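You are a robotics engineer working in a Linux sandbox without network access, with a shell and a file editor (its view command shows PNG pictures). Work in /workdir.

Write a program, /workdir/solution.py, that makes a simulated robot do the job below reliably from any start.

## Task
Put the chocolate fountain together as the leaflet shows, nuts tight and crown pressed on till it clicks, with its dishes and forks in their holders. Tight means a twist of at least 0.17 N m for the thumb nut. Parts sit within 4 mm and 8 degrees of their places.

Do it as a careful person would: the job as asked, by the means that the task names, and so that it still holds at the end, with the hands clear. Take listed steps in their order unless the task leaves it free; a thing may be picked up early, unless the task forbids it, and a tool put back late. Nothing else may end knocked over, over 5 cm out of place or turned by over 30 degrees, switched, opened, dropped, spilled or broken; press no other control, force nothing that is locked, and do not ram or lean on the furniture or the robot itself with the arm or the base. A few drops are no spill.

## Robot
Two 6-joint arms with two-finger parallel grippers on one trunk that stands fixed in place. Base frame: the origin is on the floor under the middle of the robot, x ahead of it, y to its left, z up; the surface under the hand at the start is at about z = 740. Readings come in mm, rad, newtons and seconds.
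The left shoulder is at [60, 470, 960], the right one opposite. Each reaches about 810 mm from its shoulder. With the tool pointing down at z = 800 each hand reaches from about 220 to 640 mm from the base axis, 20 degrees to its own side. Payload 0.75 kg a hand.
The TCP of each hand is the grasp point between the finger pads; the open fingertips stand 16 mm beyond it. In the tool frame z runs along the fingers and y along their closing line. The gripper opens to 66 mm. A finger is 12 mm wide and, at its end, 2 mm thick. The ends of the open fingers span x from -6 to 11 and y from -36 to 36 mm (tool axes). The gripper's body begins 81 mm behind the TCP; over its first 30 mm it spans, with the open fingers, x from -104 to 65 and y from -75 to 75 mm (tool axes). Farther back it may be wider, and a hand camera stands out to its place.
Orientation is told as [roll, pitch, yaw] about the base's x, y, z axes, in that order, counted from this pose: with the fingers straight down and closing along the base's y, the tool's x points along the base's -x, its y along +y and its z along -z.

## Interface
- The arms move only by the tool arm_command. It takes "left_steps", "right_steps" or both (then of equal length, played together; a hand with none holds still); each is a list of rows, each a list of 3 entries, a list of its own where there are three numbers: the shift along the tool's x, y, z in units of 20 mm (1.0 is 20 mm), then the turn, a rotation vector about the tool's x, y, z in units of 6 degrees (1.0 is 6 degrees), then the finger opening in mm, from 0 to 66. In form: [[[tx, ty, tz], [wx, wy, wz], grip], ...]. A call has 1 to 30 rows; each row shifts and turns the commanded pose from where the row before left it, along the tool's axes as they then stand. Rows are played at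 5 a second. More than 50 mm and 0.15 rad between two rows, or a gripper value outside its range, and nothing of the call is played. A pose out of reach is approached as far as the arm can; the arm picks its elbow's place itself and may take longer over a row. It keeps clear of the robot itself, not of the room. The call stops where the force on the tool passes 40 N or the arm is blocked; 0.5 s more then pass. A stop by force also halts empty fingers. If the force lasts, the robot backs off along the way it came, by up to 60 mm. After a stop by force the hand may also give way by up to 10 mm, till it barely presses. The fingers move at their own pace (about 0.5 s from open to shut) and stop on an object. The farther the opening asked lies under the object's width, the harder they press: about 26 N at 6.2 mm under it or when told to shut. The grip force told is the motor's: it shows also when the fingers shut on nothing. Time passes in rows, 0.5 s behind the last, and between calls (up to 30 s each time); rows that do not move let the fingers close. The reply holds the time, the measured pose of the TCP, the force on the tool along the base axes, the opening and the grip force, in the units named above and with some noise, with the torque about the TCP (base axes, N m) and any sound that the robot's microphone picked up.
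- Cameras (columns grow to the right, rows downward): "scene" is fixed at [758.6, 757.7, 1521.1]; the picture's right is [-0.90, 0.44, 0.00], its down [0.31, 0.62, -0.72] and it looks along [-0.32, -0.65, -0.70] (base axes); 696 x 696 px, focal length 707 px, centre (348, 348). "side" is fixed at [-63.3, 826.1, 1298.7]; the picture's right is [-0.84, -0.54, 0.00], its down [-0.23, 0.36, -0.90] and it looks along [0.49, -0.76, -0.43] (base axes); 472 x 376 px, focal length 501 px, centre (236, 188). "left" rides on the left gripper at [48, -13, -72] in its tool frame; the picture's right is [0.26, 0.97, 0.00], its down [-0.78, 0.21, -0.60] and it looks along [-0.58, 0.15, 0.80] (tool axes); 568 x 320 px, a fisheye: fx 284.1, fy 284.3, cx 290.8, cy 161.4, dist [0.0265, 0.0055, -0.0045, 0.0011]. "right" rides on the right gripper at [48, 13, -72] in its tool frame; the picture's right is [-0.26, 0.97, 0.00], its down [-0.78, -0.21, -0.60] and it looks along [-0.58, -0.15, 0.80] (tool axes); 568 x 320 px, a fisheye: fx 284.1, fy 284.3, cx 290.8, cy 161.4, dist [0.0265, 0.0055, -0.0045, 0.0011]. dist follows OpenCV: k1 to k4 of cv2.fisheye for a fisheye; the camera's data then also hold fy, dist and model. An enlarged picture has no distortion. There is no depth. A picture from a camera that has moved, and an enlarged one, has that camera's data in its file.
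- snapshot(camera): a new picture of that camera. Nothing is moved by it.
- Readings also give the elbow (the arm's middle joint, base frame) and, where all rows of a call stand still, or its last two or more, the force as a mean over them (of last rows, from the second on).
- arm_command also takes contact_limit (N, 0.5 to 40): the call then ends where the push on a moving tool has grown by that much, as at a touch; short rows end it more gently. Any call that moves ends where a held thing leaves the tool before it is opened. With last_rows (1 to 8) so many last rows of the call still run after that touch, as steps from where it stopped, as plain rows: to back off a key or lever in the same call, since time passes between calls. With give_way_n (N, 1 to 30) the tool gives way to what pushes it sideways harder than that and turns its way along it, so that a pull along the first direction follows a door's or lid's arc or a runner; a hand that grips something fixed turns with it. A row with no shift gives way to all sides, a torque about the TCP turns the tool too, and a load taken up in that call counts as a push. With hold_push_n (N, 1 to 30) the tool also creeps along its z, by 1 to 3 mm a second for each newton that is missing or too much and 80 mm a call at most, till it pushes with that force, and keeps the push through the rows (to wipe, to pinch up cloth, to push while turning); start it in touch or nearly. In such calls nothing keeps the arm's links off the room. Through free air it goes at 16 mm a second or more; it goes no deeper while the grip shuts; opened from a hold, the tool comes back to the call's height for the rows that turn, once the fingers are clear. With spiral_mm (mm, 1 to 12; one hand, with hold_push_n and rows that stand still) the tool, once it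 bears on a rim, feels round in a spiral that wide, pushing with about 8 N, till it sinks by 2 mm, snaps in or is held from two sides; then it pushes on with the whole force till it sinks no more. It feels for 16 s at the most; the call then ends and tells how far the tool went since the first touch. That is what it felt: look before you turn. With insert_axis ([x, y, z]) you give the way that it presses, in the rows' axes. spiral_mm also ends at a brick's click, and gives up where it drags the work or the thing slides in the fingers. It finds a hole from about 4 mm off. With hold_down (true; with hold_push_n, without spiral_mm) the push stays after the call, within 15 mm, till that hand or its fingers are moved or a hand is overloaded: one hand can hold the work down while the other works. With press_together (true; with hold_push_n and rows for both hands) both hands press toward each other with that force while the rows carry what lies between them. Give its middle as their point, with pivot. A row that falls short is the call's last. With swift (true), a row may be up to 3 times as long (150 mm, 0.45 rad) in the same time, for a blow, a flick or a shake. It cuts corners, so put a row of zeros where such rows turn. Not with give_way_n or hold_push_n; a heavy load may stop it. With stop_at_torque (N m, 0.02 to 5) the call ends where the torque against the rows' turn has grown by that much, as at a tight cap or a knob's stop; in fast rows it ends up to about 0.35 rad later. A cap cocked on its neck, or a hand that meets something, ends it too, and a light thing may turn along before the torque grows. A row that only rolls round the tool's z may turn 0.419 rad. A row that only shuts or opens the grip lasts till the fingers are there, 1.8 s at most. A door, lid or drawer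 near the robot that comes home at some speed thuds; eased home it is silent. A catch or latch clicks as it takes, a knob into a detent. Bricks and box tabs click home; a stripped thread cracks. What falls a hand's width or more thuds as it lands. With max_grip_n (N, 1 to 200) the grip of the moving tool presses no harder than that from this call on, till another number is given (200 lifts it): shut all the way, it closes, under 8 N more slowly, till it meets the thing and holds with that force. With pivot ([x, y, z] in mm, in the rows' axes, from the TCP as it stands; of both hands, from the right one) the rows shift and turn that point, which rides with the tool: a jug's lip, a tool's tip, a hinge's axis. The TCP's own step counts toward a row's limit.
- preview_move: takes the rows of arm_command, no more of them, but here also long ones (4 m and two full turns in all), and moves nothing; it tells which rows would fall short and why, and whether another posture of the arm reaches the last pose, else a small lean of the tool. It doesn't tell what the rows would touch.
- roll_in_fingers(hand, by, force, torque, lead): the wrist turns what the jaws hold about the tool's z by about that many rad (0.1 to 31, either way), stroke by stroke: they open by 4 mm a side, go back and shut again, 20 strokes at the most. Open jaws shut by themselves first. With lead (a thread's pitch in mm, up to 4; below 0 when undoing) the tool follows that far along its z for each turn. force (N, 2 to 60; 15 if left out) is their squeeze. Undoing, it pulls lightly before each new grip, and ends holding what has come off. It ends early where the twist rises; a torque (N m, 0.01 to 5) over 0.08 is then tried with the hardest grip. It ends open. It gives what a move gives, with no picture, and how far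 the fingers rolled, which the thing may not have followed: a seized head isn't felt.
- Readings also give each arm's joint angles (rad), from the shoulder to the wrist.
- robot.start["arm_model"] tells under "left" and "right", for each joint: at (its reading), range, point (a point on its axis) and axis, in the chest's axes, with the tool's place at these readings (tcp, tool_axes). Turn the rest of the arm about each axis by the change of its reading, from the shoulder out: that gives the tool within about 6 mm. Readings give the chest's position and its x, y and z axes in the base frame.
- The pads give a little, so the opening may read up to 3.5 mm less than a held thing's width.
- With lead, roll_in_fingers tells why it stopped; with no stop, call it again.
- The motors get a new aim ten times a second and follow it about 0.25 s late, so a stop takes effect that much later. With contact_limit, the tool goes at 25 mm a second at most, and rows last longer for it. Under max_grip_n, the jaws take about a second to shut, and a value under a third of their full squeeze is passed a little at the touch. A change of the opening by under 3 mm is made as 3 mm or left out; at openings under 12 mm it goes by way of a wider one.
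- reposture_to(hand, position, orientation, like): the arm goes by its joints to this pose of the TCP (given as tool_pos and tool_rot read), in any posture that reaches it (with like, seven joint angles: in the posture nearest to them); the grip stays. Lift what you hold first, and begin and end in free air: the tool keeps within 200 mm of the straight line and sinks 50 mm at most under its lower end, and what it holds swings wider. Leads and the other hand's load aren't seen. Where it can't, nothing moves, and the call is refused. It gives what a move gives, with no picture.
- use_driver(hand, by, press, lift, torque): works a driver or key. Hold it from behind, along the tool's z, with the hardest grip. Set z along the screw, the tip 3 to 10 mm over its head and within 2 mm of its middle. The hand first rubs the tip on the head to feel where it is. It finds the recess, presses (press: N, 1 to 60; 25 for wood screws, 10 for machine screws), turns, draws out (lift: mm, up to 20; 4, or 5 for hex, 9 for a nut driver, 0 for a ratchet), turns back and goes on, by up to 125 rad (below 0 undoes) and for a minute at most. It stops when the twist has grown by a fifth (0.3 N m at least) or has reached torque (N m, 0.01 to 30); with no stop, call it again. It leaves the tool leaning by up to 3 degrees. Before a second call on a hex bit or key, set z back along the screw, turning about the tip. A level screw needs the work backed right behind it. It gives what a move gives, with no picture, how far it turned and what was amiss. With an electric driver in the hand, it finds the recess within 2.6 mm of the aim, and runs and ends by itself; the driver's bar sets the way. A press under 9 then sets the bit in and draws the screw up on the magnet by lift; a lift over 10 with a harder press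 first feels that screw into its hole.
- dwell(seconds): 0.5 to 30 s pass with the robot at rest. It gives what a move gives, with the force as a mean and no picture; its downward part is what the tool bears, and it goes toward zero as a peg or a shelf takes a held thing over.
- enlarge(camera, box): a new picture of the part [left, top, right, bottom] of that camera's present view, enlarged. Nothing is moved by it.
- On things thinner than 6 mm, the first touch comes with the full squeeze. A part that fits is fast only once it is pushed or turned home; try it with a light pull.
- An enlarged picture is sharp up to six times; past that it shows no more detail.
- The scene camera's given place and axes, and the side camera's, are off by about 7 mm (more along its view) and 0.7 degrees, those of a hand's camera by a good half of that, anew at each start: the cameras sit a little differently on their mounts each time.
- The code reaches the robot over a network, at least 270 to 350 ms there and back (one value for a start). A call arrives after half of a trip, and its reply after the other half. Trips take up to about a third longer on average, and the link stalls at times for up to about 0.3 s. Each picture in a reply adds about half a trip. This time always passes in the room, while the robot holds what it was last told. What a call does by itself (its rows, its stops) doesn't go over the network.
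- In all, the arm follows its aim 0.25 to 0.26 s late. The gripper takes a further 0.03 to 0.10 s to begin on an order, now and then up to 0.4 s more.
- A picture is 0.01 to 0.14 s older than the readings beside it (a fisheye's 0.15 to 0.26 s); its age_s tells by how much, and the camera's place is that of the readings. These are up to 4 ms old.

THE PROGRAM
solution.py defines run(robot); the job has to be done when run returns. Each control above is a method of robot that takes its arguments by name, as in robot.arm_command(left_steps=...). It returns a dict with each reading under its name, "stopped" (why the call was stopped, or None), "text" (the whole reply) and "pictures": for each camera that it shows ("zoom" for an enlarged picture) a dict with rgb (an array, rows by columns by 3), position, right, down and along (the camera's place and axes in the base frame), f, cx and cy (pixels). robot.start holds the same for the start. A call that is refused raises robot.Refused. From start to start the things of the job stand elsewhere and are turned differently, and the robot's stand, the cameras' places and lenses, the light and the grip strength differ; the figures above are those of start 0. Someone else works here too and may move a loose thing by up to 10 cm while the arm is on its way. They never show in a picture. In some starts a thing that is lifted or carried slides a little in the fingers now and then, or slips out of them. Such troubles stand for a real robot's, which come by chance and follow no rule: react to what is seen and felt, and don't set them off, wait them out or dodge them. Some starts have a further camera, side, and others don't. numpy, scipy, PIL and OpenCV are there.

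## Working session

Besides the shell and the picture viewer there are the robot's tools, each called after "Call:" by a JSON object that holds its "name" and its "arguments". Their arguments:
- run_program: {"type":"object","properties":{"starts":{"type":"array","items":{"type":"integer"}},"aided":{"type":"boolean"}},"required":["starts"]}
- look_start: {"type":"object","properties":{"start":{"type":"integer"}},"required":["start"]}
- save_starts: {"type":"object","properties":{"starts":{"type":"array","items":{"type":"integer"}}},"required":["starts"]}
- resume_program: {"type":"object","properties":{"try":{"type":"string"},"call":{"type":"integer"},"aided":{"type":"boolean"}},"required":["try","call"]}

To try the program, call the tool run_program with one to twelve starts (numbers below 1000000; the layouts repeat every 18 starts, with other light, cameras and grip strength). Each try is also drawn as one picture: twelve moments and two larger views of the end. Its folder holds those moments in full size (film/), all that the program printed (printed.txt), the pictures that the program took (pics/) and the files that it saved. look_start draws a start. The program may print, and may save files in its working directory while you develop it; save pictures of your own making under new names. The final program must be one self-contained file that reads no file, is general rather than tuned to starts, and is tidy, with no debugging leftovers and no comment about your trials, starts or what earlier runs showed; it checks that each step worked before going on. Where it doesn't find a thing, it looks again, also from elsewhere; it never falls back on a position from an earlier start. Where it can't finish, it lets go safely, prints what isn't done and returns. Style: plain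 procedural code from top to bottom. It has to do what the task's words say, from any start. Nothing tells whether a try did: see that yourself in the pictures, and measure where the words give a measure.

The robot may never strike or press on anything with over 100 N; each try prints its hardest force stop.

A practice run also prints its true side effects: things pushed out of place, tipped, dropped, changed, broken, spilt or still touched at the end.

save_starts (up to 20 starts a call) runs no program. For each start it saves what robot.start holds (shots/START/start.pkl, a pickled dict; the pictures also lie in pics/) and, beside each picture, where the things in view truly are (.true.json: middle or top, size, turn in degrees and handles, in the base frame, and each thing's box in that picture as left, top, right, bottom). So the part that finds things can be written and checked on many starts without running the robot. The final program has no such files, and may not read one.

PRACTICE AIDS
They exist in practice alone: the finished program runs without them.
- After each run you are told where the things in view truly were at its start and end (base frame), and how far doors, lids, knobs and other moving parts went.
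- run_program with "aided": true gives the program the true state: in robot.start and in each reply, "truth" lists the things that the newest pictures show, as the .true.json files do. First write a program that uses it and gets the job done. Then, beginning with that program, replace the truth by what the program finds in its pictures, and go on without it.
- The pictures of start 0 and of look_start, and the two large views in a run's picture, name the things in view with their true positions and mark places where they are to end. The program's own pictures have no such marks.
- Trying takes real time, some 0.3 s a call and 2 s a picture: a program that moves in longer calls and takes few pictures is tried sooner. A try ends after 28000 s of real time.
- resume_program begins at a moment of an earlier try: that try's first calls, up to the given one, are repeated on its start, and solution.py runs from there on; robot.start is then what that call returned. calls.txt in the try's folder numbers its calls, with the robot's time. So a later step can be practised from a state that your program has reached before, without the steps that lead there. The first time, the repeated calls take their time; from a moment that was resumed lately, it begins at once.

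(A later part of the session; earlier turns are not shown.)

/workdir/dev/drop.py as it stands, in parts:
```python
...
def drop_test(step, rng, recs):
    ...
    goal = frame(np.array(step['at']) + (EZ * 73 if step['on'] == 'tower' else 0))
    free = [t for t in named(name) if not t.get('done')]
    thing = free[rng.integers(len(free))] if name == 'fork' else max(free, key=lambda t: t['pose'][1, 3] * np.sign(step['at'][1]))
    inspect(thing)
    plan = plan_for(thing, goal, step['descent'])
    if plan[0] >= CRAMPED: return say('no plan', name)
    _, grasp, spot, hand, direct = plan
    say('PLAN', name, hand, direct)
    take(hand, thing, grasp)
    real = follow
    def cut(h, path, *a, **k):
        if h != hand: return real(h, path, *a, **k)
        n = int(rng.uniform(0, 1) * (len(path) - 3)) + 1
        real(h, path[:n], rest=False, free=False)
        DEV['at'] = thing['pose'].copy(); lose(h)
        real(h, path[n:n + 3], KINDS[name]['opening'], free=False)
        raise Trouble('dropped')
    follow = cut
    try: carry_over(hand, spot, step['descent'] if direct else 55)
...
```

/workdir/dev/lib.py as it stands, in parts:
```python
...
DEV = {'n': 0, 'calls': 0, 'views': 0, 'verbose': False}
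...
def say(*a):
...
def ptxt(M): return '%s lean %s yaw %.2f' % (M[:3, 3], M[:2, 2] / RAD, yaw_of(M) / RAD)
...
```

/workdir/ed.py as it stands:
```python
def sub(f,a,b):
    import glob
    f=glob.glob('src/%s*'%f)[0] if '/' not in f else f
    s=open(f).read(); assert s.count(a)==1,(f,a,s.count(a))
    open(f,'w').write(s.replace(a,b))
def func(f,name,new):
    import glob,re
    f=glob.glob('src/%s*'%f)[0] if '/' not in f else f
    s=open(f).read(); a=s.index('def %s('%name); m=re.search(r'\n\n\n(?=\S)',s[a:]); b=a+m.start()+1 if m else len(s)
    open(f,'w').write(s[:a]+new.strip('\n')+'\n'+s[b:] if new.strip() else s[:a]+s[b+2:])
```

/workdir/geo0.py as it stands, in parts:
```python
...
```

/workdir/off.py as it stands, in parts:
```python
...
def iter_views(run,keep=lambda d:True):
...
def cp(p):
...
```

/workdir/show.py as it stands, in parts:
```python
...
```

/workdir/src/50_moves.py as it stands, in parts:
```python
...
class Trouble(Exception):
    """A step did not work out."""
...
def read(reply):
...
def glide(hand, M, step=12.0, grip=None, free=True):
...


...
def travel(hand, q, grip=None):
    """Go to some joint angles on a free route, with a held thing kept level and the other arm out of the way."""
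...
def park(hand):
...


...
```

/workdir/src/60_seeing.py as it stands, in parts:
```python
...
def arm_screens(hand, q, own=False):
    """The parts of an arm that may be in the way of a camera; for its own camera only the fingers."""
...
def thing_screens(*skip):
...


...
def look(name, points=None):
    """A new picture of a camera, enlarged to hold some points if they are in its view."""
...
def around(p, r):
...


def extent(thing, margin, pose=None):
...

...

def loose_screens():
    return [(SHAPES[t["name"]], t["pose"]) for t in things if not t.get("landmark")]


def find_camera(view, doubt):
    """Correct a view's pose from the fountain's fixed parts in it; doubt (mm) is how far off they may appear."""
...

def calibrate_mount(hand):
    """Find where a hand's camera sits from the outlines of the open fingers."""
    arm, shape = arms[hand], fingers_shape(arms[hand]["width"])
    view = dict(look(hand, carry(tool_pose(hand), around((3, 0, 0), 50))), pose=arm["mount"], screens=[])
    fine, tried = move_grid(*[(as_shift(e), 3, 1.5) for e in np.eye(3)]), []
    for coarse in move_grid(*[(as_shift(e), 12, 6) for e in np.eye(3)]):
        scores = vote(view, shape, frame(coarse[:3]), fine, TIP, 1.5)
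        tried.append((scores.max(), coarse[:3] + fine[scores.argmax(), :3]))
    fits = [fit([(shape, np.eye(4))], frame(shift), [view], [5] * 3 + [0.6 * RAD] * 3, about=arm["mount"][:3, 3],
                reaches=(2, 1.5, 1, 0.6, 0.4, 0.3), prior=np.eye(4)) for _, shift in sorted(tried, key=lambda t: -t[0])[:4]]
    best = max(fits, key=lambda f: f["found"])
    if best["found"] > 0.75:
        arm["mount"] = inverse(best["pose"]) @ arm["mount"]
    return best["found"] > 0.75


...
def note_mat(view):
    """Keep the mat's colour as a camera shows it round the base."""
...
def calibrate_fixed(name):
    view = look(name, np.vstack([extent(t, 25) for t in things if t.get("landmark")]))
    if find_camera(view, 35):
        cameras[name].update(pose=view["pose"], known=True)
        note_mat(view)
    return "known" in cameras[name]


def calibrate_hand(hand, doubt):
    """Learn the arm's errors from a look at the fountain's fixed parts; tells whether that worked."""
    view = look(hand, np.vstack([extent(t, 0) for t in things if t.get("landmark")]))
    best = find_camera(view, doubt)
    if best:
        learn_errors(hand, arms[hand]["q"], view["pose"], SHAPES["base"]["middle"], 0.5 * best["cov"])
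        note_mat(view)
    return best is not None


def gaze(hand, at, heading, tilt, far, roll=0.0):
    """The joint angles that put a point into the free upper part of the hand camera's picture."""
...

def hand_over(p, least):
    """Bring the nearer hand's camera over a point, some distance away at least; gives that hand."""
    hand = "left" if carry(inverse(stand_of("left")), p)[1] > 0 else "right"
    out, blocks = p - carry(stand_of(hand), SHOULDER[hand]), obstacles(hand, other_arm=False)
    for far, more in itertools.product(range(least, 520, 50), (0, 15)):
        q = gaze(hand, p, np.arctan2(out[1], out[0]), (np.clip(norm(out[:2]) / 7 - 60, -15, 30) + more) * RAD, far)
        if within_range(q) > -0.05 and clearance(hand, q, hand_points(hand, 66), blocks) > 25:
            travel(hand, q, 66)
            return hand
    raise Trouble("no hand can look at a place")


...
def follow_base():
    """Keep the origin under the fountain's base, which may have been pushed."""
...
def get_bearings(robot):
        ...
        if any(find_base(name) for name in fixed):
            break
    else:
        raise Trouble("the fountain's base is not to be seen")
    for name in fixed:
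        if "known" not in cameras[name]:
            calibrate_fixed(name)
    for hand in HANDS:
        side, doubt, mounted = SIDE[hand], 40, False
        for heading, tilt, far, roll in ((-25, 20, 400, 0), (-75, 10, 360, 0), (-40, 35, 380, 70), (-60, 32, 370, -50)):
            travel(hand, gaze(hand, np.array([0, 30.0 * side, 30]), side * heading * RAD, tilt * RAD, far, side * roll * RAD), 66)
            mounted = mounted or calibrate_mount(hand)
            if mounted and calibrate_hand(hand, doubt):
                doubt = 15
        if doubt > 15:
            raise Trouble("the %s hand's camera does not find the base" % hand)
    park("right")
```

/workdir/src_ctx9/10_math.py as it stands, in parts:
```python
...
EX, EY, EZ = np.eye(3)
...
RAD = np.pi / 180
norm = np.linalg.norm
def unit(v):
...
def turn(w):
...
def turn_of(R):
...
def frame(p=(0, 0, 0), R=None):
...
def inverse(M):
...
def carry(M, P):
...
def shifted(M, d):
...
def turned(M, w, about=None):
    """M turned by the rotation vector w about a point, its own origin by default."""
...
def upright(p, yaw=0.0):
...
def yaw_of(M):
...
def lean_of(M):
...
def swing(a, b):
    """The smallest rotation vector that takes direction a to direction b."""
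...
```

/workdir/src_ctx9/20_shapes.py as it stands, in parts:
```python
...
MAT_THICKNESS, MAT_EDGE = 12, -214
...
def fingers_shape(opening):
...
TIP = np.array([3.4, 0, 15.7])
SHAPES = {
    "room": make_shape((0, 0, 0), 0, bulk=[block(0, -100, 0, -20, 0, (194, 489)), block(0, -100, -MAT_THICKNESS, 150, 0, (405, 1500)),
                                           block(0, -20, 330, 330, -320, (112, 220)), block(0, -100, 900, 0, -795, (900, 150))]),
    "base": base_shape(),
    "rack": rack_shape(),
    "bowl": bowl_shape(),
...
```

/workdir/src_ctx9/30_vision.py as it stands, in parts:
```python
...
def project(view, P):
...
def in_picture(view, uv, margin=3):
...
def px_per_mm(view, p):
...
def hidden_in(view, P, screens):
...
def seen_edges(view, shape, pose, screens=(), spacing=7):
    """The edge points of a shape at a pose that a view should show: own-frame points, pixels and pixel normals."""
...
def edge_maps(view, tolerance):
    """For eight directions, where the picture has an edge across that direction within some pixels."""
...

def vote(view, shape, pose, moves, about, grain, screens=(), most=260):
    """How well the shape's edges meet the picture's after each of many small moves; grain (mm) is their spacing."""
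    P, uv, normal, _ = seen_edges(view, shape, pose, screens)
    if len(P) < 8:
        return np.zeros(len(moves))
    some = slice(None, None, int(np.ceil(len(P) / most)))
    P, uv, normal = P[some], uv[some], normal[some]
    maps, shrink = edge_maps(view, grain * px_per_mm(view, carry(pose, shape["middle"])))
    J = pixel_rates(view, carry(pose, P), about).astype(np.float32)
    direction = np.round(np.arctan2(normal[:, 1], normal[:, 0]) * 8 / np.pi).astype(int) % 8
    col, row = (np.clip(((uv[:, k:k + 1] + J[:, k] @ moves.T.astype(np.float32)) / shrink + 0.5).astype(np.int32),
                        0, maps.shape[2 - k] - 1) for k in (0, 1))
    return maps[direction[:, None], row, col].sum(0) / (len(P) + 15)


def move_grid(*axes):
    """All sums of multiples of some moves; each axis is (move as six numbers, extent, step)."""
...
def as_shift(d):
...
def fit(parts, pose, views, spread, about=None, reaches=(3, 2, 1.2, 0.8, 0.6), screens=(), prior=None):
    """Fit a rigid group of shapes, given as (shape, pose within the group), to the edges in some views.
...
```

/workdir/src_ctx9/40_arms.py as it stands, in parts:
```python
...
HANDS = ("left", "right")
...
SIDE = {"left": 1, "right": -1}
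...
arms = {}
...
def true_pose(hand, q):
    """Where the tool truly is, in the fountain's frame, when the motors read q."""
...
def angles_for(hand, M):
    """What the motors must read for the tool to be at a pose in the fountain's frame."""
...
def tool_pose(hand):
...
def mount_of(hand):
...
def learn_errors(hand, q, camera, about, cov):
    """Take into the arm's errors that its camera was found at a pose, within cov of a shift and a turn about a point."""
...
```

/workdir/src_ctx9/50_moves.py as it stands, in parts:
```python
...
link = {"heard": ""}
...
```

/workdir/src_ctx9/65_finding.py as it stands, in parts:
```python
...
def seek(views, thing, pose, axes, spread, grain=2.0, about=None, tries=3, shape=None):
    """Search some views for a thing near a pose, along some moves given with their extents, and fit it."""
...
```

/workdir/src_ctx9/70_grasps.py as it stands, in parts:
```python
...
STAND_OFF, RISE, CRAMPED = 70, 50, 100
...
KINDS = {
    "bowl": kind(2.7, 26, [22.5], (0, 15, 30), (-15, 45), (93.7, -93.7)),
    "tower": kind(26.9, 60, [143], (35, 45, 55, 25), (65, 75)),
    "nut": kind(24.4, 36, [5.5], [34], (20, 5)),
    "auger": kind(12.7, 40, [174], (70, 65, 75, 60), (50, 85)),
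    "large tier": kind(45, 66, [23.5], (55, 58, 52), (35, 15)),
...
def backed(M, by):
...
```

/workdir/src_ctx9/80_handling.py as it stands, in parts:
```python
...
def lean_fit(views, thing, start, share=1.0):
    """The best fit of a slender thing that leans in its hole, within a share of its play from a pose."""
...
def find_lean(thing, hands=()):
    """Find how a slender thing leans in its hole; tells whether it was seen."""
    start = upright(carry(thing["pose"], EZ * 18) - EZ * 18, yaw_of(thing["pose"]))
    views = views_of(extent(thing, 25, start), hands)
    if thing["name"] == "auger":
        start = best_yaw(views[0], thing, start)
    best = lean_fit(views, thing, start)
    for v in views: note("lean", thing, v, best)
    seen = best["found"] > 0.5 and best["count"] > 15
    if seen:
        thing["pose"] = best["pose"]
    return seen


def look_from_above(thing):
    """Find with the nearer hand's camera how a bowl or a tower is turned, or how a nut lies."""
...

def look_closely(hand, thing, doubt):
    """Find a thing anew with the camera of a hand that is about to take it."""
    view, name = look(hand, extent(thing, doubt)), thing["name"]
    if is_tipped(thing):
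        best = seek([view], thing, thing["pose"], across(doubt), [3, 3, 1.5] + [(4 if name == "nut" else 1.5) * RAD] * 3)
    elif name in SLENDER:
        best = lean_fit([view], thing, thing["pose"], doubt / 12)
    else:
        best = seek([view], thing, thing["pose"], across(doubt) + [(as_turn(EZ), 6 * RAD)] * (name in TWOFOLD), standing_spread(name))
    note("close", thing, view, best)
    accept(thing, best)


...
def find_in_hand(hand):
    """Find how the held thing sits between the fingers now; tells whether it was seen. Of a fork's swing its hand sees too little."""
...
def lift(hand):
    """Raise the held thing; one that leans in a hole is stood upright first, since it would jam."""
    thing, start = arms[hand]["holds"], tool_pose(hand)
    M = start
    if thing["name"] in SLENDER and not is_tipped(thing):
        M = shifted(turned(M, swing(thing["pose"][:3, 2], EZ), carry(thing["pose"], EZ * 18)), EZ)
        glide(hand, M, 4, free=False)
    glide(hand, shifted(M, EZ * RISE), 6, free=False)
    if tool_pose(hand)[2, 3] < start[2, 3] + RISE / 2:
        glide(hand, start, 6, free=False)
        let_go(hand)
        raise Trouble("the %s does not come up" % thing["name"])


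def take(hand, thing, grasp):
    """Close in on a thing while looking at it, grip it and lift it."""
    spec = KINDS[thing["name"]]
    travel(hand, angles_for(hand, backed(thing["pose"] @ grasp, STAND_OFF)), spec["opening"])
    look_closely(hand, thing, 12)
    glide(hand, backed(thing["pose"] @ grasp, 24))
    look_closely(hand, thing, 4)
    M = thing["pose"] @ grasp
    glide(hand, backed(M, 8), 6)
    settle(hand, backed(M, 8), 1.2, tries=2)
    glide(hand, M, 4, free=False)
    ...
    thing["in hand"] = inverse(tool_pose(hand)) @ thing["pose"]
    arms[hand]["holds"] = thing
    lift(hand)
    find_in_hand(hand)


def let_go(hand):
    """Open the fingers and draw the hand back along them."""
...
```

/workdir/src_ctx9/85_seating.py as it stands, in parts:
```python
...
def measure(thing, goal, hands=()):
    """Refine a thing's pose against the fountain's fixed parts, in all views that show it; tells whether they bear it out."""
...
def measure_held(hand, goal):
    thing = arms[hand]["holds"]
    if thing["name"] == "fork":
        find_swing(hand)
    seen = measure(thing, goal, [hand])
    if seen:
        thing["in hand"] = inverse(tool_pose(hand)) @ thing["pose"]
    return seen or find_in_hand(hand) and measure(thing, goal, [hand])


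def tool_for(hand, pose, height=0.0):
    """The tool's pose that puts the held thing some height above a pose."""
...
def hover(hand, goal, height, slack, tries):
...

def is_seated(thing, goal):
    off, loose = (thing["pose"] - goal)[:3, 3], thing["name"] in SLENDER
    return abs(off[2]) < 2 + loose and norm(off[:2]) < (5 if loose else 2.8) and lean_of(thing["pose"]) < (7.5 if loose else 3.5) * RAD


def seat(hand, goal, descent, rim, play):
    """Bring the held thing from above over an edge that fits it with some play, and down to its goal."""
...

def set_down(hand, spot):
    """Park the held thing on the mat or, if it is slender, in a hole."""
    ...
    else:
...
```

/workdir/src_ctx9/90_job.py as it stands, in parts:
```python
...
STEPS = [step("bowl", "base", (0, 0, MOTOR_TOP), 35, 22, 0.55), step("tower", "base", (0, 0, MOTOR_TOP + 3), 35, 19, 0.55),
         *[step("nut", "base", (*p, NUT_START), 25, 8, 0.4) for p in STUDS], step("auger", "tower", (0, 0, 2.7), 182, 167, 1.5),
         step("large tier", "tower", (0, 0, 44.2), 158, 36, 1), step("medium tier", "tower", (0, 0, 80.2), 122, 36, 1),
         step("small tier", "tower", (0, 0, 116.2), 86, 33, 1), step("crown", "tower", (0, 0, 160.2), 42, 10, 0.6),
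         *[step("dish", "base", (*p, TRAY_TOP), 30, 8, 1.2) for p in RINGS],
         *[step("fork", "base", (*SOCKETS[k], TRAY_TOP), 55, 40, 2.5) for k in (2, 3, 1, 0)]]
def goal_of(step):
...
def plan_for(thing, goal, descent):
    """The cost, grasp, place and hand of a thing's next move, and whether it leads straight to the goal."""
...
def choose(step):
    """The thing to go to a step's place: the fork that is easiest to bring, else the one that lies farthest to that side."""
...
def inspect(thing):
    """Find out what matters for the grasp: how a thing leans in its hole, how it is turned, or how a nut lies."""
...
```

View /workdir/pics/m1.png

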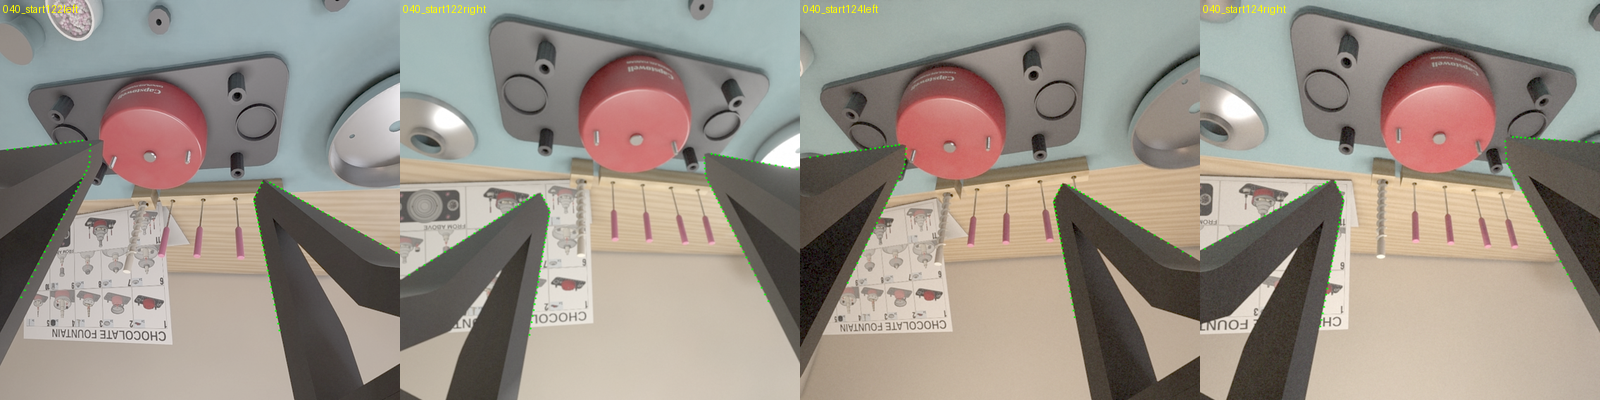

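```bash
cd /workdir && cat > t44.py <<'E'
exec(open('off.py').read())
import sys,time
def joint(views,arm):
    shape=fingers_shape(66)
    fine, tried = move_grid(*[(as_shift(e), 3, 1.5) for e in np.eye(3)]), []
    for coarse in move_grid(*[(as_shift(e), 12, 6) for e in np.eye(3)]):
        scores = sum(vote(view, shape, frame(coarse[:3]), fine, TIP, 1.5) for view in views)
        tried.append((scores.max(), coarse[:3] + fine[scores.argmax(), :3]))
    fits = [fit([(shape, np.eye(4))], frame(shift), views, [5] * 3 + [0.6 * RAD] * 3, about=arm["mount"][:3, 3],
                reaches=(2, 1.5, 1, 0.6, 0.4, 0.3), prior=np.eye(4)) for _, shift in sorted(tried, key=lambda t: -t[0])[:4]]
    return max(fits, key=lambda f: f["found"]),[round(f['found'],2) for f in fits]
for run in sys.argv[1:]:
    cp(run+'/cp_cal')
    for hand in HANDS:
        a=arms[hand];V=[dict(v,pose=a['mount'],screens=[]) for v in itertools.islice(iter_views(run,lambda d:d['name']==hand),5)]
        t=time.time();f,al=joint(V,a)
        print(run,hand,al,f['count'],'tip shift',carry(f['pose'],TIP)-TIP,turn_of(f['pose'][:3,:3])/RAD,'%.1fs'%(time.time()-t))
E
python3 t44.py 040_start122 040_start124 040_start513 040_start110 040_start112 040_start115 040_start118 040_start505 040_start507 040_start521 037_start77 037_start46 037_start58
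```

```text
040_start122 left [np.float64(0.86), np.float64(0.86), np.float64(0.86), np.float64(0.77)] 430 tip shift [-2.5   3.22  7.12] [-0.2  -0.56  1.02] 1.0s
040_start122 right [np.float64(0.92), np.float64(0.92), np.float64(0.92), np.float64(0.72)] 387 tip shift [ 0.   -0.01 -0.02] [-0.17 -0.16 -0.14] 1.1s
040_start124 left [np.float64(0.89), np.float64(0.89), np.float64(0.89), np.float64(0.7)] 440 tip shift [-0.17 -0.01  0.25] [ 0.15 -0.25  0.09] 1.2s
040_start124 right [np.float64(0.86), np.float64(0.87), np.float64(0.87), np.float64(0.7)] 376 tip shift [-0.16  0.02  0.23] [-0.04 -0.31 -0.01] 0.9s
040_start513 left [np.float64(0.83), np.float64(0.83), np.float64(0.83), np.float64(0.73)] 420 tip shift [-0.24  0.01  0.19] [ 0.29 -0.54  0.16] 1.3s
040_start513 right [np.float64(0.86), np.float64(0.86), np.float64(0.86), np.float64(0.61)] 407 tip shift [-0.13 -0.01  0.17] [-0.33 -0.19 -0.2 ] 1.3s
040_start110 left [np.float64(0.9), np.float64(0.9), np.float64(0.9), np.float64(0.64)] 408 tip shift [-0.13 -0.05  0.15] [ 0.21 -0.38  0.11] 1.0s
040_start110 right [np.float64(0.8), np.float64(0.8), np.float64(0.8), np.float64(0.62)] 386 tip shift [-0.03 -0.01 -0.1 ] [-0.08 -0.23 -0.1 ] 1.0s
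040_start112 left [np.float64(0.92), np.float64(0.92), np.float64(0.92), np.float64(0.68)] 409 tip shift [-0.09  0.03  0.27] [ 0.2  -0.09  0.18] 1.1s
040_start112 right [np.float64(0.84), np.float64(0.84), np.float64(0.84), np.float64(0.63)] 364 tip shift [-0.1  -0.04  0.17] [-0.17 -0.15 -0.11] 0.7s
040_start115 left [np.float64(0.89), np.float64(0.72), np.float64(0.89), np.float64(0.72)] 419 tip shift [-0.06 -0.03  0.08] [ 0.09 -0.19  0.08] 0.9s
040_start115 right [np.float64(0.85), np.float64(0.86), np.float64(0.86), np.float64(0.68)] 382 tip shift [-0.04  0.03  0.06] [-0.07 -0.2  -0.01] 0.6s
040_start118 left [np.float64(0.87), np.float64(0.87), np.float64(0.77), np.float64(0.87)] 430 tip shift [-0.18 -0.01  0.25] [ 0.09 -0.3   0.08] 0.9s
040_start118 right [np.float64(0.83), np.float64(0.83), np.float64(0.83), np.float64(0.71)] 401 tip shift [-0.08  0.02 -0.  ] [-0.32 -0.32 -0.15] 0.7s
040_start505 left [np.float64(0.88), np.float64(0.88), np.float64(0.88), np.float64(0.66)] 373 tip shift [-0.08 -0.01  0.07] [ 0.15 -0.24  0.07] 0.7s
040_start505 right [np.float64(0.86), np.float64(0.86), np.float64(0.87), np.float64(0.66)] 375 tip shift [-0.11 -0.03  0.11] [-0.06 -0.24 -0.06] 0.7s
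040_start507 left [np.float64(0.84), np.float64(0.84), np.float64(0.84), np.float64(0.76)] 402 tip shift [-0.1  -0.03 -0.  ] [ 0.14 -0.36  0.08] 0.7s
040_start507 right [np.float64(0.84), np.float64(0.84), np.float64(0.84), np.float64(0.72)] 419 tip shift [-0.12  0.    0.36] [-0.05 -0.17 -0.02] 0.9s
040_start521 left [np.float64(0.88), np.float64(0.74), np.float64(0.88), np.float64(0.88)] 379 tip shift [-0.02 -0.03  0.03] [ 0.07 -0.14  0.05] 1.2s
040_start521 right [np.float64(0.82), np.float64(0.82), np.float64(0.82), np.float64(0.68)] 367 tip shift [-0.02  0.02 -0.09] [-0.19 -0.21 -0.11] 0.7s
037_start77 left [np.float64(0.9), np.float64(0.9), np.float64(0.9), np.float64(0.7)] 434 tip shift [-0.09  0.03  0.22] [ 0.13 -0.16  0.13] 0.8s
037_start77 right [np.float64(0.82), np.float64(0.82), np.float64(0.82), np.float64(0.69)] 378 tip shift [-0.14  0.05 -0.  ] [-0.27 -0.41 -0.12] 0.7s
037_start46 left [np.float64(0.89), np.float64(0.89), np.float64(0.66), np.float64(0.89)] 417 tip shift [-0.09  0.03  0.28] [ 0.34 -0.17  0.25] 0.7s
037_start46 right [np.float64(0.81), np.float64(0.81), np.float64(0.81), np.float64(0.73)] 409 tip shift [-0.28 -0.06  0.41] [-0.06 -0.35 -0.07] 0.6s
037_start58 left [np.float64(0.86), np.float64(0.86), np.float64(0.69), np.float64(0.86)] 412 tip shift [-0.11  0.01  0.25] [-0.03 -0.11 -0.  ] 0.7s
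037_start58 right [np.float64(0.89), np.float64(0.76), np.float64(0.89), np.float64(0.76)] 370 tip shift [-0.03  0.03  0.05] [-0.21 -0.11 -0.1 ] 0.8s
```

```bash
cd /workdir && cat > e6.py <<'E'
from ed import *
func('60','calibrate_mount','''
def calibrate_mount(hand, views):
    """Find where a hand's camera sits from the outlines of the open fingers before several backgrounds."""
    arm, shape = arms[hand], fingers_shape(arms[hand]["width"])
    views = [dict(view, pose=arm["mount"], screens=[]) for view in views]
    fine, tried = move_grid(*[(as_shift(e), 3, 1.5) for e in np.eye(3)]), []
    for coarse in move_grid(*[(as_shift(e), 12, 6) for e in np.eye(3)]):
        scores = sum(vote(view, shape, frame(coarse[:3]), fine, TIP, 1.5) for view in views)
        tried.append((scores.max(), coarse[:3] + fine[scores.argmax(), :3]))
    fits = [fit([(shape, np.eye(4))], frame(shift), views, [5] * 3 + [0.6 * RAD] * 3, about=arm["mount"][:3, 3],
                reaches=(2, 1.5, 1, 0.6, 0.4, 0.3), prior=np.eye(4)) for _, shift in sorted(tried, key=lambda t: -t[0])[:10]]
    best = max(fits, key=lambda f: f["found"])
    say("MOUNT", hand, np.array([f["found"] for f in fits]), ptxt(best["pose"]))
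    if best["found"] > 0.65:
        arm["mount"] = inverse(best["pose"]) @ arm["mount"]
    return best["found"] > 0.65
''')
func('60','calibrate_hand','')
sub('60','''def hand_over(p, least):''','''def calibrate_arm(hand, farther):
    """Learn an arm's errors from looks at its fingers and at the fountain's fixed parts; tells whether that worked."""
    side, fingers, sights, doubt = SIDE[hand], [], [], 40
    for heading, tilt, far, roll in ((-25, 20, 400, 0), (-75, 10, 360, 0), (-40, 35, 380, 70), (-60, 32, 370, -50)):
        travel(hand, gaze(hand, np.array([0, 30.0 * side, 30]), side * heading * RAD, tilt * RAD, far + farther, side * roll * RAD), 66)
        fingers.append(look(hand, carry(tool_pose(hand), around((3, 0, 0), 50))))
        sights.append((arms[hand]["q"], look(hand, landmarks_extent(15))))
    for q, view in sights if calibrate_mount(hand, fingers) else ():
        view.update(pose=true_pose(hand, q) @ mount_of(hand), screens=arm_screens(hand, q, True))
        best = find_camera(view, doubt)
        if best:
            learn_errors(hand, q, view["pose"], SHAPES["base"]["middle"], 0.5 * best["cov"])
            note_mat(view)
            doubt = 15
    return doubt == 15


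def hand_over(p, least):''')
sub('60','''    view = look(name, np.vstack([extent(t, 25) for t in things if t.get("landmark")]))''','''    view = look(name, landmarks_extent(25))''')
sub('60','''def loose_screens():''','''def landmarks_extent(margin):
    return np.vstack([extent(t, margin) for t in things if t.get("landmark")])


def loose_screens():''')
s=open('src/60_seeing.py').read();a=s.index('        side, doubt, mounted = SIDE[hand], 40, False');b=s.index('    park("right")')
open('src/60_seeing.py','w').write(s[:a]+'''        if not any(calibrate_arm(hand, farther) for farther in (0, 40)):
            raise Trouble("the %s hand's camera does not find the base" % hand)
'''+s[b:])
# forks
sub('80','''    if seen:
        thing["pose"] = best["pose"]
    return seen


def look_from''','''    thing["lean doubt"] = best["cov"] if seen else None
    if seen:
        thing["pose"] = best["pose"]
    return seen


def look_from''')
sub('80','''        best = lean_fit([view], thing, thing["pose"], doubt / 12)
''','''        best = slender_fit(view, thing, doubt)
''')
sub('80','''def look_closely(''','''def slender_fit(view, thing, doubt):
    """Fit a slender thing to a hand's view, which tells little of its depth, keeping to the lean seen before if that fits."""
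    pose, known = thing["pose"], thing.get("lean doubt")
    if known is not None:
        aside = unit(np.cross(EZ, pose[:3, 3] - view["pose"][:3, 3]))
        spread = known + np.diag([2.5, 2.5, 1.5, 0.3 * RAD, 0.3 * RAD, 1e-4]) ** 2
        best = seek([view], thing, pose, [(as_shift(aside), 0.6 * doubt)], spread, 1.0, carry(pose, EZ * 18))
        if best["found"] > 0.65:
            return best
    thing["lean doubt"] = None
    return lean_fit([view], thing, pose, doubt / 12)


def look_closely(''')
sub('80','''def take(hand, thing, grasp):
    """Close in on a thing while looking at it, grip it and lift it."""
    spec = KINDS[thing["name"]]
    travel(hand, angles_for(hand, backed(thing["pose"] @ grasp, STAND_OFF)), spec["opening"])
''','''def take(hand, thing, grasp):
    """Close in on a thing while looking at it, and grip it."""
    spec = KINDS[thing["name"]]
    travel(hand, angles_for(hand, backed(thing["pose"] @ grasp, STAND_OFF)), spec["opening"])
''')
sub('80','''    arms[hand]["holds"] = thing
    lift(hand)
    find_in_hand(hand)
''','''    arms[hand]["holds"] = thing
''')
sub('80','''        raise Trouble("the %s does not come up" % thing["name"])
''','''        raise Trouble("the %s does not come up" % thing["name"])
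    find_in_hand(hand)
''')
sub('90','''        take(hand, thing, grasp)
''','''        take(hand, thing, grasp)
        lift(hand)
''')
sub('dev/drop.py','''    take(hand, thing, grasp)
''','''    take(hand, thing, grasp); lift(hand)
''')
func('85','is_seated','''
def is_seated(thing, goal):
    off, (aside, up, lean) = (thing["pose"] - goal)[:3, 3], {"auger": (5, 3, 7.5), "fork": (7, 3.5, 7.5)}.get(thing["name"], (2.8, 2, 3.5))
    return norm(off[:2]) < aside and abs(off[2]) < up and lean_of(thing["pose"]) < lean * RAD
''')
E
python3 e6.py
cat > dev/x4.py <<'E'
def tf(goal):
    look('scene'); look('side') if 'side' in cameras else None
    T = DEV['truth']; B = [x for x in T if x['name'] == 'fountain base']
    r = link['robot'].snapshot(camera='scene'); T = r.get('truth', []); B = [x for x in T if x['name'] == 'fountain base'][0]
    R = turn(EZ * (B['yaw'] + 90) * RAD)
    F = [(R.T @ (np.array(x['centre']) - B['centre']) - goal[:3, 3], x['tilt']) for x in T if 'fork' in x['name']]
    c, t = min(F, key=lambda f: norm(f[0][:2])); return 'true mid %s tilt %s' % (c[:2], t)
def report(tag, fork, goal, hand):
    find_lean(fork, [hand]); measure(fork, goal, [hand])
    o = lambda z: (carry(fork['pose'], EZ * z) - goal[:3, 3])[:2]
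    print(tag, 'foot', o(0), 'mouth %.1f mid %.1f lean %.1f' % (norm(o(40)), norm(o(79)), lean_of(fork['pose']) / RAD), fork['pose'][:2, 2] / RAD, tf(goal), flush=True)
def stand(hand, fork, goal, off, lean, up):
    side = unit(tool_pose(hand)[:3, 1] * [1, 1, 0])
    g = upright(goal[:3, 3], yaw_of(fork['pose']))
    rest = turned(shifted(g, side * off), np.cross(EZ, side) * lean * RAD)
    glide(hand, tool_for(hand, rest, 3), 4, free=False)
    measure_held(hand, goal)
    hover(hand, rest, up, 0.6, 4)
    print('   side', side[:2], 'held at', (fork['pose'] - goal)[:3, 3], fork['pose'][:2, 2] / RAD)
    let_go(hand)
def assemble():
    for step in STEPS[11:13]:
        follow_base()
        fork, goal = choose(step), goal_of(step)
        inspect(fork)
        _, grasp, spot, hand, direct = plan_for(fork, goal, step['descent'])
        if not direct: take(hand, fork, grasp); lift(hand); set_down(hand, spot); inspect(fork); _, grasp, spot, hand, direct = plan_for(fork, goal, step['descent'])
        take(hand, fork, grasp); lift(hand)
        goal = seat(hand, goal, step['descent'], step['rim'], step['play'])
        for k, v in enumerate([(0, 0, .7), (1.2, .9, .7), (2, 1.2, .7), (1.2, .9, -1.5)] * 2):
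            if k: take(hand, fork, inverse(fork['in hand']))
            stand(hand, fork, goal, *v)
            report(str(v), fork, goal, hand)
        for k in range(2):
            for _ in range(4): read(link['robot'].dwell(seconds=30))
            report('later', fork, goal, hand)
        fork['done'] = True; park(hand)
E
grep CHECKPOINT runs/040_start110/log.txt | tail -10 | head -3; echo '{"cp":"/workdir/runs/040_start110/cp_10.pkl","exec":"/workdir/dev/x4.py","troubles":2}' > resume.json; python3 build.py res
```

```text
[1624] CHECKPOINT 10p call 894
[1633] CHECKPOINT 10 call 896
[1814] CHECKPOINT 11p call 989
```

Call:
{"name": "resume_program", "arguments": {"try": "040_start110", "call": 896, "aided": true}}

```text
start 110: the program ran to its end; ended at 2930 s after 617 calls; force stops 0; side effects: none; picture: runs/041_start110/film.png
truly, at the start (base frame, mm): fountain bowl middle [595.0, 357.0, 770.0], turned 102.0 degrees; fountain tower middle [357.0, 308.0, 837.0], turned 103.0 degrees; fountain auger middle [660.0, -30.0, 845.0], turned -90.0 degrees; large fountain tier middle [595.0, -280.0, 769.0], turned -90.0 degrees; medium fountain tier middle [401.0, -383.0, 769.0], turned 45.0 degrees; small fountain tier middle [388.0, -219.0, 769.0], turned 101.0 degrees; sprinkle dish middle [364.0, -12.0, 770.0], turned -175.0 degrees; sprinkle dish middle [380.0, -100.0, 770.0], turned 77.0 degrees; dipping fork middle [659.0, 208.0, 831.0], turned -90.0 degrees; dipping fork middle [661.0, 153.0, 831.0], turned -90.0 degrees; dipping fork middle [659.0, 88.0, 831.0], turned -90.0 degrees; dipping fork middle [659.0, 28.0, 831.0], turned -90.0 degrees; thumb nut middle [442.0, 292.0, 759.0], turned -80.0 degrees; thumb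 nut middle [450.0, 363.0, 759.0], turned 79.0 degrees; fountain crown middle [316.0, 68.0, 775.0], turned -98.0 degrees; fountain base middle [515.0, 30.0, 798.0], turned -90.0 degrees
truly, at the end (base frame, mm): fountain bowl middle [500.0, 34.0, 840.0], turned 92.0 degrees; fountain tower middle [500.0, 34.0, 910.0], turned 92.0 degrees; large fountain tier middle [501.0, 35.0, 886.0], turned -74.0 degrees; medium fountain tier middle [500.0, 35.0, 922.0], turned -28.0 degrees; small fountain tier middle [500.0, 34.0, 958.0], turned 13.0 degrees; sprinkle dish middle [498.0, 186.0, 782.0], turned 111.0 degrees; sprinkle dish middle [504.0, -118.0, 782.0], turned 123.0 degrees; dipping fork middle [569.0, -88.0, 843.0], turned -97.0 degrees; dipping fork middle [437.0, -89.0, 843.0], turned -130.0 degrees; dipping fork middle [659.0, 86.0, 831.0], turned -97.0 degrees; dipping fork middle [659.0, 26.0, 831.0], turned -97.0 degrees; thumb nut middle [502.0, -22.0, 837.0], turned -35.0 degrees; thumb nut middle [499.0, 90.0, 837.0], turned -70.0 degrees; fountain crown middle [500.0, 34.0, 1008.0], turned -3.0 degrees
02]
(1.2, 0.9, -1.5) foot [0.35 1.18] mouth 0.9 mid 0.5 lean 0.6 [ 0.04 -0.59] true mid [0.86 0.85] tilt 0
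   side [-0.96  0.26] held at [-0.22 -0.15  0.26] [0.17 0.09]
(0, 0, 0.7) foot [-0.4  -0.26] mouth 0.7 mid 1.1 lean 0.5 [-0.   -0.54] true mid [ 0.84 -0.15] tilt 0
   side [-0.96  0.27] held at [-1.    0.36  0.39] [-0.86  0.16]
(1.2, 0.9, 0.7) foot [-0.38  0.67] mouth 1.6 mid 2.6 lean 1.6 [-1.58 -0.03] true mid [-2.14  0.9 ] tilt 2
   side [-0.97  0.26] held at [-1.99  0.03  0.45] [-1.15  0.3 ]
(2, 1.2, 0.7) foot [-0.31  0.49] mouth 1.7 mid 3.0 lean 1.9 [-1.93 -0.21] true mid [-2.14  0.9 ] tilt 2
   side [-0.97  0.26] held at [0.34 0.98 0.35] [-1.13  0.03]
(1.2, 0.9, -1.5) foot [-0.01  0.8 ] mouth 1.1 mid 2.0 lean 1.5 [ 1.43 -0.39] true mid [2.86 0.81] tilt 1
later foot [-0.05  0.63] mouth 1.1 mid 2.0 lean 1.5 [ 1.45 -0.3 ] true mid [2.86 0.81] tilt 1
later foot [-0.06  0.6 ] mouth 1.0 mid 2.0 lean 1.5 [ 1.46 -0.28] true mid [2.86 0.81] tilt 1
   side [0.64 0.77] held at [-0.47 -0.28  0.41] [0.14 0.14]
(0, 0, 0.7) foot [-0.63 -0.74] mouth 1.1 mid 1.3 lean 0.2 [-0.12 -0.17] true mid [-0.17  0.1 ] tilt 0
   side [0.63 0.77] held at [-0.16  1.24 -0.47] [0.69 0.49]
(1.2, 0.9, 0.7) foot [-0.69 -0.1 ] mouth 1.2 mid 3.1 lean 2.8 [2.76 0.27] true mid [3.84 1.03] tilt 3
   side [0.63 0.78] held at [ 2.62 -0.55  0.33] [0.48 1.21]
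(2, 1.2, 0.7) foot [ 0.05 -1.02] mouth 1.0 mid 2.5 lean 2.3 [1.32 1.91] true mid [2.88 3.05] tilt 2
   side [0.65 0.76] held at [ 0.82 -0.9   0.34] [0.56 1.04]
(1.2, 0.9, -1.5) foot [ 0.06 -0.28] mouth 0.6 mid 0.9 lean 0.6 [-0.46 -0.34] true mid [-0.17  0.1 ] tilt 0
   side [0.65 0.76] held at [ 0.19 -0.03  0.15] [-0.13  0.04]
(0, 0, 0.7) foot [ 0.44 -0.33] mouth 1.8 mid 3.8 lean 3.1 [-3.09 -0.11] true mid [-3.17  0.15] tilt 3
   side [0.65 0.76] held at [ 0.5  -0.04  1.91] [0.67 0.9 ]
(1.2, 0.9, 0.7) foot [ 0.64 -0.95] mouth 2.1 mid 5.2 lean 4.6 [-2.62  3.8 ] true mid [-2.08  5.14] tilt 5
   side [0.65 0.76] held at [0.1  0.24 0.26] [0.98 1.12]
(2, 1.2, 0.7) foot [ 0.07 -0.86] mouth 1.1 mid 2.8 lean 2.6 [0.97 2.41] true mid [1.88 3.07] tilt 3
   side [0.65 0.76] held at [ 1.08 -1.14  0.39] [0.39 1.  ]
(1.2, 0.9, -1.5) foot [ 0.32 -0.15] mouth 1.5 mid 3.3 lean 2.6 [-1.44  2.15] true mid [-1.14  2.12] tilt 3
later foot [ 0.29 -0.23] mouth 1.4 mid 3.1 lean 2.5 [-1.41  2.09] true mid [-1.14  2.12] tilt 3
later foot [ 0.28 -0.24] mouth 1.4 mid 3.1 lean 2.5 [-1.41  2.08] true mid [-1.14  2.12] tilt 3
undone ['fork', 'fork', 'fork', 'fork']
```

```bash
cd /workdir
cat > e7.py <<'E'
from ed import *
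sub('85','''def set_down(hand, spot):''','''def stand_fork(hand, fork, goal):
    """Let a fork go just off the floor of its socket, so that it stays upright; if it falls across the socket, take it again."""
    for again in range(4):
        if again:
            take(hand, fork, inverse(fork["in hand"]))
        goal = upright(goal[:3, 3], yaw_of(fork["pose"]))
        glide(hand, tool_for(hand, goal, 3), 4, free=False)
        measure_held(hand, goal)
        hover(hand, goal, 0.7, 0.6, 4)
        let_go(hand)
        if not find_lean(fork, [hand]) or lean_of(fork["pose"]) < 2.8 * RAD:
            return


def set_down(hand, spot):''')
sub('90','''            let_go(hand)
            if thing["name"] == "fork":
                find_lean(thing, [hand])
''','''            if thing["name"] == "fork":
                stand_fork(hand, thing, goal)
            else:
                let_go(hand)
''')
E
python3 e7.py; cat > t45.py <<'E'
exec(open('off.py').read())
for r in sorted(glob.glob('runs/038*')):
    if not os.path.exists(r+'/recs.pkl'): continue
    for k,x in enumerate(pickle.load(open(r+'/recs.pkl','rb'))):
        t=x['truth'];print(r[9:],k,x['name'],'from',x['at'][:3,3].round(),'->',None if t is None else (t['c'].round(),'tilt',t['tilt'],'yaw',t['yaw'],'moved %.0f'%norm((t['c']-x['last'])[:2])),len(x.get('close',[])))
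E
sed -i '1a import os' t45.py; python3 t45.py | sed 's/array//g'
```

```text
start0 0 tower from [-37. 125. 136.] -> (([-28., 289.,  59.]), 'tilt', 65, 'yaw', 139.0, 'moved 164') 3
start0 1 nut from [-131.  159.  105.] -> (([-129.,  158.,    7.]), 'tilt', 0, 'yaw', -81.0, 'moved 3') 3
start0 2 nut from [-221.  160.   49.] -> (([-175.,  158.,    7.]), 'tilt', 180, 'yaw', 102.0, 'moved 51') 3
start0 3 crown from [-147.  211.   58.] -> (([-147.,  212.,   23.]), 'tilt', 0, 'yaw', -37.0, 'moved 1') 3
start0 4 auger from [ 40.  -4. 224.] -> (([ 41.,  -3., 163.]), 'tilt', 0, 'yaw', -71.0, 'moved 2') 3
start13 0 nut from [-14.  66. 130.] -> (([-16.,  66.,  84.]), 'tilt', 22, 'yaw', -173.0, 'moved 2') 3
start13 1 auger from [-23. -33. 308.] -> (([-176.,  -83.,    9.]), 'tilt', 90, 'yaw', -47.0, 'moved 161') 3
start13 2 large tier from [ 18. -32. 319.] -> (([ 40., -64., 116.]), 'tilt', 132, 'yaw', 177.0, 'moved 39') 3
start13 3 small tier from [ -67. -166.  177.] -> (([ -70., -174.,   40.]), 'tilt', 44, 'yaw', -5.0, 'moved 9') 3
start13 4 crown from [-195.    1.   76.] -> (([-163.,   23.,   19.]), 'tilt', 84, 'yaw', 152.0, 'moved 39') 3
start13 5 dish from [-10. 157.  36.] -> (([ -5., 155.,  36.]), 'tilt', 15, 'yaw', -45.0, 'moved 5') 3
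start13 6 fork from [145. 119.  62.] -> (([141., 122.,  79.]), 'tilt', 4, 'yaw', -90.0, 'moved 3') 3
start17 0 tower from [ -2.  45. 147.] -> (([-92.,  10., 127.]), 'tilt', 70, 'yaw', -89.0, 'moved 98') 3
start17 1 dish from [-106. -167.   98.] -> (([-185., -192.,   18.]), 'tilt', 180, 'yaw', -21.0, 'moved 83') 3
start17 2 crown from [-107.  173.  212.] -> (([-946.,  983., -733.]), 'tilt', 84, 'yaw', 104.0, 'moved 1166') 0
start17 3 small tier from [ -78. -295.   86.] -> (([ -78., -295.,   17.]), 'tilt', 0, 'yaw', -85.0, 'moved 0') 3
start3 0 tower from [-121.  311.   59.] -> (([-120.,  312.,   85.]), 'tilt', 0, 'yaw', -90.0, 'moved 0') 3
start3 1 nut from [-126.  172.   82.] -> (([-125.,  173.,    7.]), 'tilt', 0, 'yaw', -50.0, 'moved 1') 3
start3 2 nut from [-10. -23. 120.] -> (([ -8., -22.,  77.]), 'tilt', 0, 'yaw', 168.0, 'moved 2') 3
start3 3 crown from [-34. -51. 172.] -> (([112., -91.,  23.]), 'tilt', 72, 'yaw', 34.0, 'moved 153') 3
start3 4 auger from [144. -59.  88.] -> (([144., -60.,  93.]), 'tilt', 0, 'yaw', -73.0, 'moved 1') 3
start3 5 dish from [-105.   13.  113.] -> (([-190.,   15.,   18.]), 'tilt', 180, 'yaw', 108.0, 'moved 85') 3
start4 0 nut from [-16.  69. 119.] -> (([-16.,  65.,  84.]), 'tilt', 21, 'yaw', -4.0, 'moved 4') 3
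start4 1 auger from [ 76. -37. 211.] -> (([114., -69.,  73.]), 'tilt', 139, 'yaw', -169.0, 'moved 51') 3
start4 2 nut from [-175. -152.   63.] -> (([-171., -152.,    7.]), 'tilt', 0, 'yaw', 160.0, 'moved 4') 3
start5 0 tower from [-34.  58. 180.] -> (([ 59., -18., 116.]), 'tilt', 78, 'yaw', 59.0, 'moved 119') 3
start5 1 dish from [-34.  58. 180.] -> (([-144., -162.,   18.]), 'tilt', 0, 'yaw', -95.0, 'moved 50') 3
start5 2 dish from [-153.  153.   44.] -> (([-154.,  154.,   18.]), 'tilt', 0, 'yaw', 56.0, 'moved 1') 3
start5 3 crown from [-194.   35.   81.] -> (([-194.,   34.,   23.]), 'tilt', 0, 'yaw', 18.0, 'moved 1') 3
start5 4 small tier from [ -47. -146.  181.] -> (([ -46., -134.,   48.]), 'tilt', 21, 'yaw', 68.0, 'moved 12') 3
start6 0 tower from [-29. 141. 119.] -> (([-172.,  230.,   20.]), 'tilt', 94, 'yaw', 45.0, 'moved 169') 3
start6 1 nut from [-130.  305.  109.] -> (([-127.,  302.,    7.]), 'tilt', 0, 'yaw', 48.0, 'moved 4') 3
start6 2 nut from [-148.  150.   93.] -> (([-150.,  159.,   13.]), 'tilt', 90, 'yaw', 61.0, 'moved 9') 3
start6 3 auger from [110. -22. 120.] -> (([110., -26.,  93.]), 'tilt', 0, 'yaw', -95.0, 'moved 2') 3
start6 4 dish from [ -2. 152.  59.] -> (([ -1., 152.,  30.]), 'tilt', 0, 'yaw', 171.0, 'moved 1') 3
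start7 0 nut from [-61. 122. 131.] -> (([-213.,  129.,    7.]), 'tilt', 0, 'yaw', 123.0, 'moved 152') 3
start7 1 auger from [ 41. -21. 244.] -> (([ 37., -20., 166.]), 'tilt', 0, 'yaw', -77.0, 'moved 4') 3
start7 2 dish from [-31. 169. 137.] -> (([-163.,  341.,   26.]), 'tilt', 90, 'yaw', 141.0, 'moved 217') 3
start7 3 fork from [ 21. 103. 148.] -> (([-56.,  99.,  18.]), 'tilt', 90, 'yaw', -87.0, 'moved 76') 3
start9 0 tower from [-22.  24. 144.] -> (([-136.,   11.,   78.]), 'tilt', 103, 'yaw', -90.0, 'moved 115') 3
start9 1 nut from [-81. 306.  72.] -> (([-80., 305.,   7.]), 'tilt', 0, 'yaw', 3.0, 'moved 1') 3
start9 2 auger from [ 82. -21. 162.] -> (([ 53.,  -9., 163.]), 'tilt', 0, 'yaw', -85.0, 'moved 30') 3
```

```bash
cd /workdir && cat t36.py; cat > src/67_fallen.py <<'E'


# ---------------------------------------------------------------- finding a thing that has fallen

CELL, TILE = 5, 65


def spread_axes(step, most):
    """Evenly spread directions that lean up to most from the vertical."""
    z = np.arange(1, np.cos(most), -step ** 2 / (2 * np.pi))
    a = 2.39996 * np.arange(len(z))
    return np.column_stack([np.sqrt(1 - z * z) * np.cos(a), np.sqrt(1 - z * z) * np.sin(a), z])


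def edge_volume(view, grid):
    """For eight directions, how distinct an edge (0 to 100) a view shows at each point of a grid; middling where it is hidden."""
    maps, shrink = edge_maps(view, 0.8 * CELL * px_per_mm(view, grid.mean((0, 1, 2))))
    uv, coarse = project(view, grid), grid[::2, ::2, ::2]
    hidden = hidden_in(view, coarse.reshape(-1, 3), view["screens"] + thing_screens()).reshape(coarse.shape[:3])
    shown = in_picture(view, uv) & ~hidden[np.ix_(*[np.arange(n) // 2 for n in grid.shape[:3]])]
    col, row = np.moveaxis((uv * shown[..., None] / shrink).astype(int), -1, 0)
    return np.where(shown, 100 * maps[:, row, col], 25).astype(np.int16) * (grid[..., 2] > -MAT_THICKNESS - CELL)


def sweep(views, shape, centre, most):
    """The likeliest poses of a shape, leaning up to most, with its middle over a tile of the table."""
    pad, size = int(shape["size"] / CELL) + 1, np.array([2 * TILE, 2 * TILE, 190]) // CELL + 1
    corner = np.array([centre[0] - TILE, centre[1] - TILE, -10])
    grid = corner + CELL * (np.moveaxis(np.indices(size + 2 * pad), 0, -1) - pad)
    volumes, rated = [edge_volume(view, grid) for view in views], []
    for axis in spread_axes(1.7 * CELL / shape["size"], most):
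        R = turn(swing(EZ, axis))
        pose, score = frame((*centre[:2], 50) - R @ shape["middle"], R), np.zeros(size)
        for view, volume in zip(views, volumes):
            P, _, normal, _ = seen_edges(dict(view, screens=[]), shape, pose, spacing=8 * px_per_mm(view, centre))
            cells = np.round((P - shape["middle"]) @ R.T / CELL).astype(int) + pad
            total = np.zeros(size, np.int16)
            for k, (x, y, z) in list(zip(direction_of(normal), cells))[:300]:
                total += volume[k, x:x + size[0], y:y + size[1], z:z + size[2]]
            score += total / (len(P) + 5)
        middle = corner + CELL * np.array(np.unravel_index(score.argmax(), size))
        rated.append((score.max(), frame(middle - R @ shape["middle"], R)))
    return sorted(rated, key=lambda r: -r[0])
E
cat > e8.py <<'E'
from ed import *
sub('30','''    direction = np.round(np.arctan2(normal[:, 1], normal[:, 0]) * 8 / np.pi).astype(int) % 8
''','')
sub('30','maps[direction[:, None], row, col]','maps[direction_of(normal)[:, None], row, col]')
sub('30','''def vote(view''','''def direction_of(normal):
    return np.round(np.arctan2(normal[:, 1], normal[:, 0]) * 8 / np.pi).astype(int) % 8


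def vote(view''')
E
python3 e8.py; head -12 geo0.py | cut -c1-200
```

```text
exec(open('off.py').read())
from show import show
import sys
ims=[];lab=[]
for s in (0,3,5,6,7,9,13,17):
    recs=pickle.load(open('runs/038_start%d/recs.pkl'%s,'rb'))
    want={}
    for i,r in enumerate(recs):
        if r['truth'] and 'close' in r and (r['truth']['tilt']>3 and r['truth']['tilt']<179 or r['truth']['c'][2]>90): want[r['close'][-1]]='%d.%d %s t%d'%(s,i,r['name'],r['truth']['tilt'])
    for v in iter_views('038_start%d'%s,lambda d:d['id'] in want):
        ims.append((255*(v['rgb']/255)**.75).astype(np.uint8));lab.append(want[v['id']])
print(len(ims))
show(ims,'pics/m1.png',6,300,1,lab)
import pickle,json,glob,time,sys
for f in sorted(glob.glob('src/*.py')): exec(compile(open(f).read(),f,'exec'))
from show import show
np.set_printoptions(suppress=True,linewidth=200,precision=2)
shp=make_shape
def truth(s):
    allt={}
    for f in glob.glob(f'shots/{s}/pics/*.true.json'):
        for x in json.load(open(f))['things']: allt[(x['name'],tuple(x['centre']))]=x
    return list(allt.values())
def draw(v,uvs,im=None,col=(0,255,0)):
    im=v['rgb'].copy() if im is None else im
```

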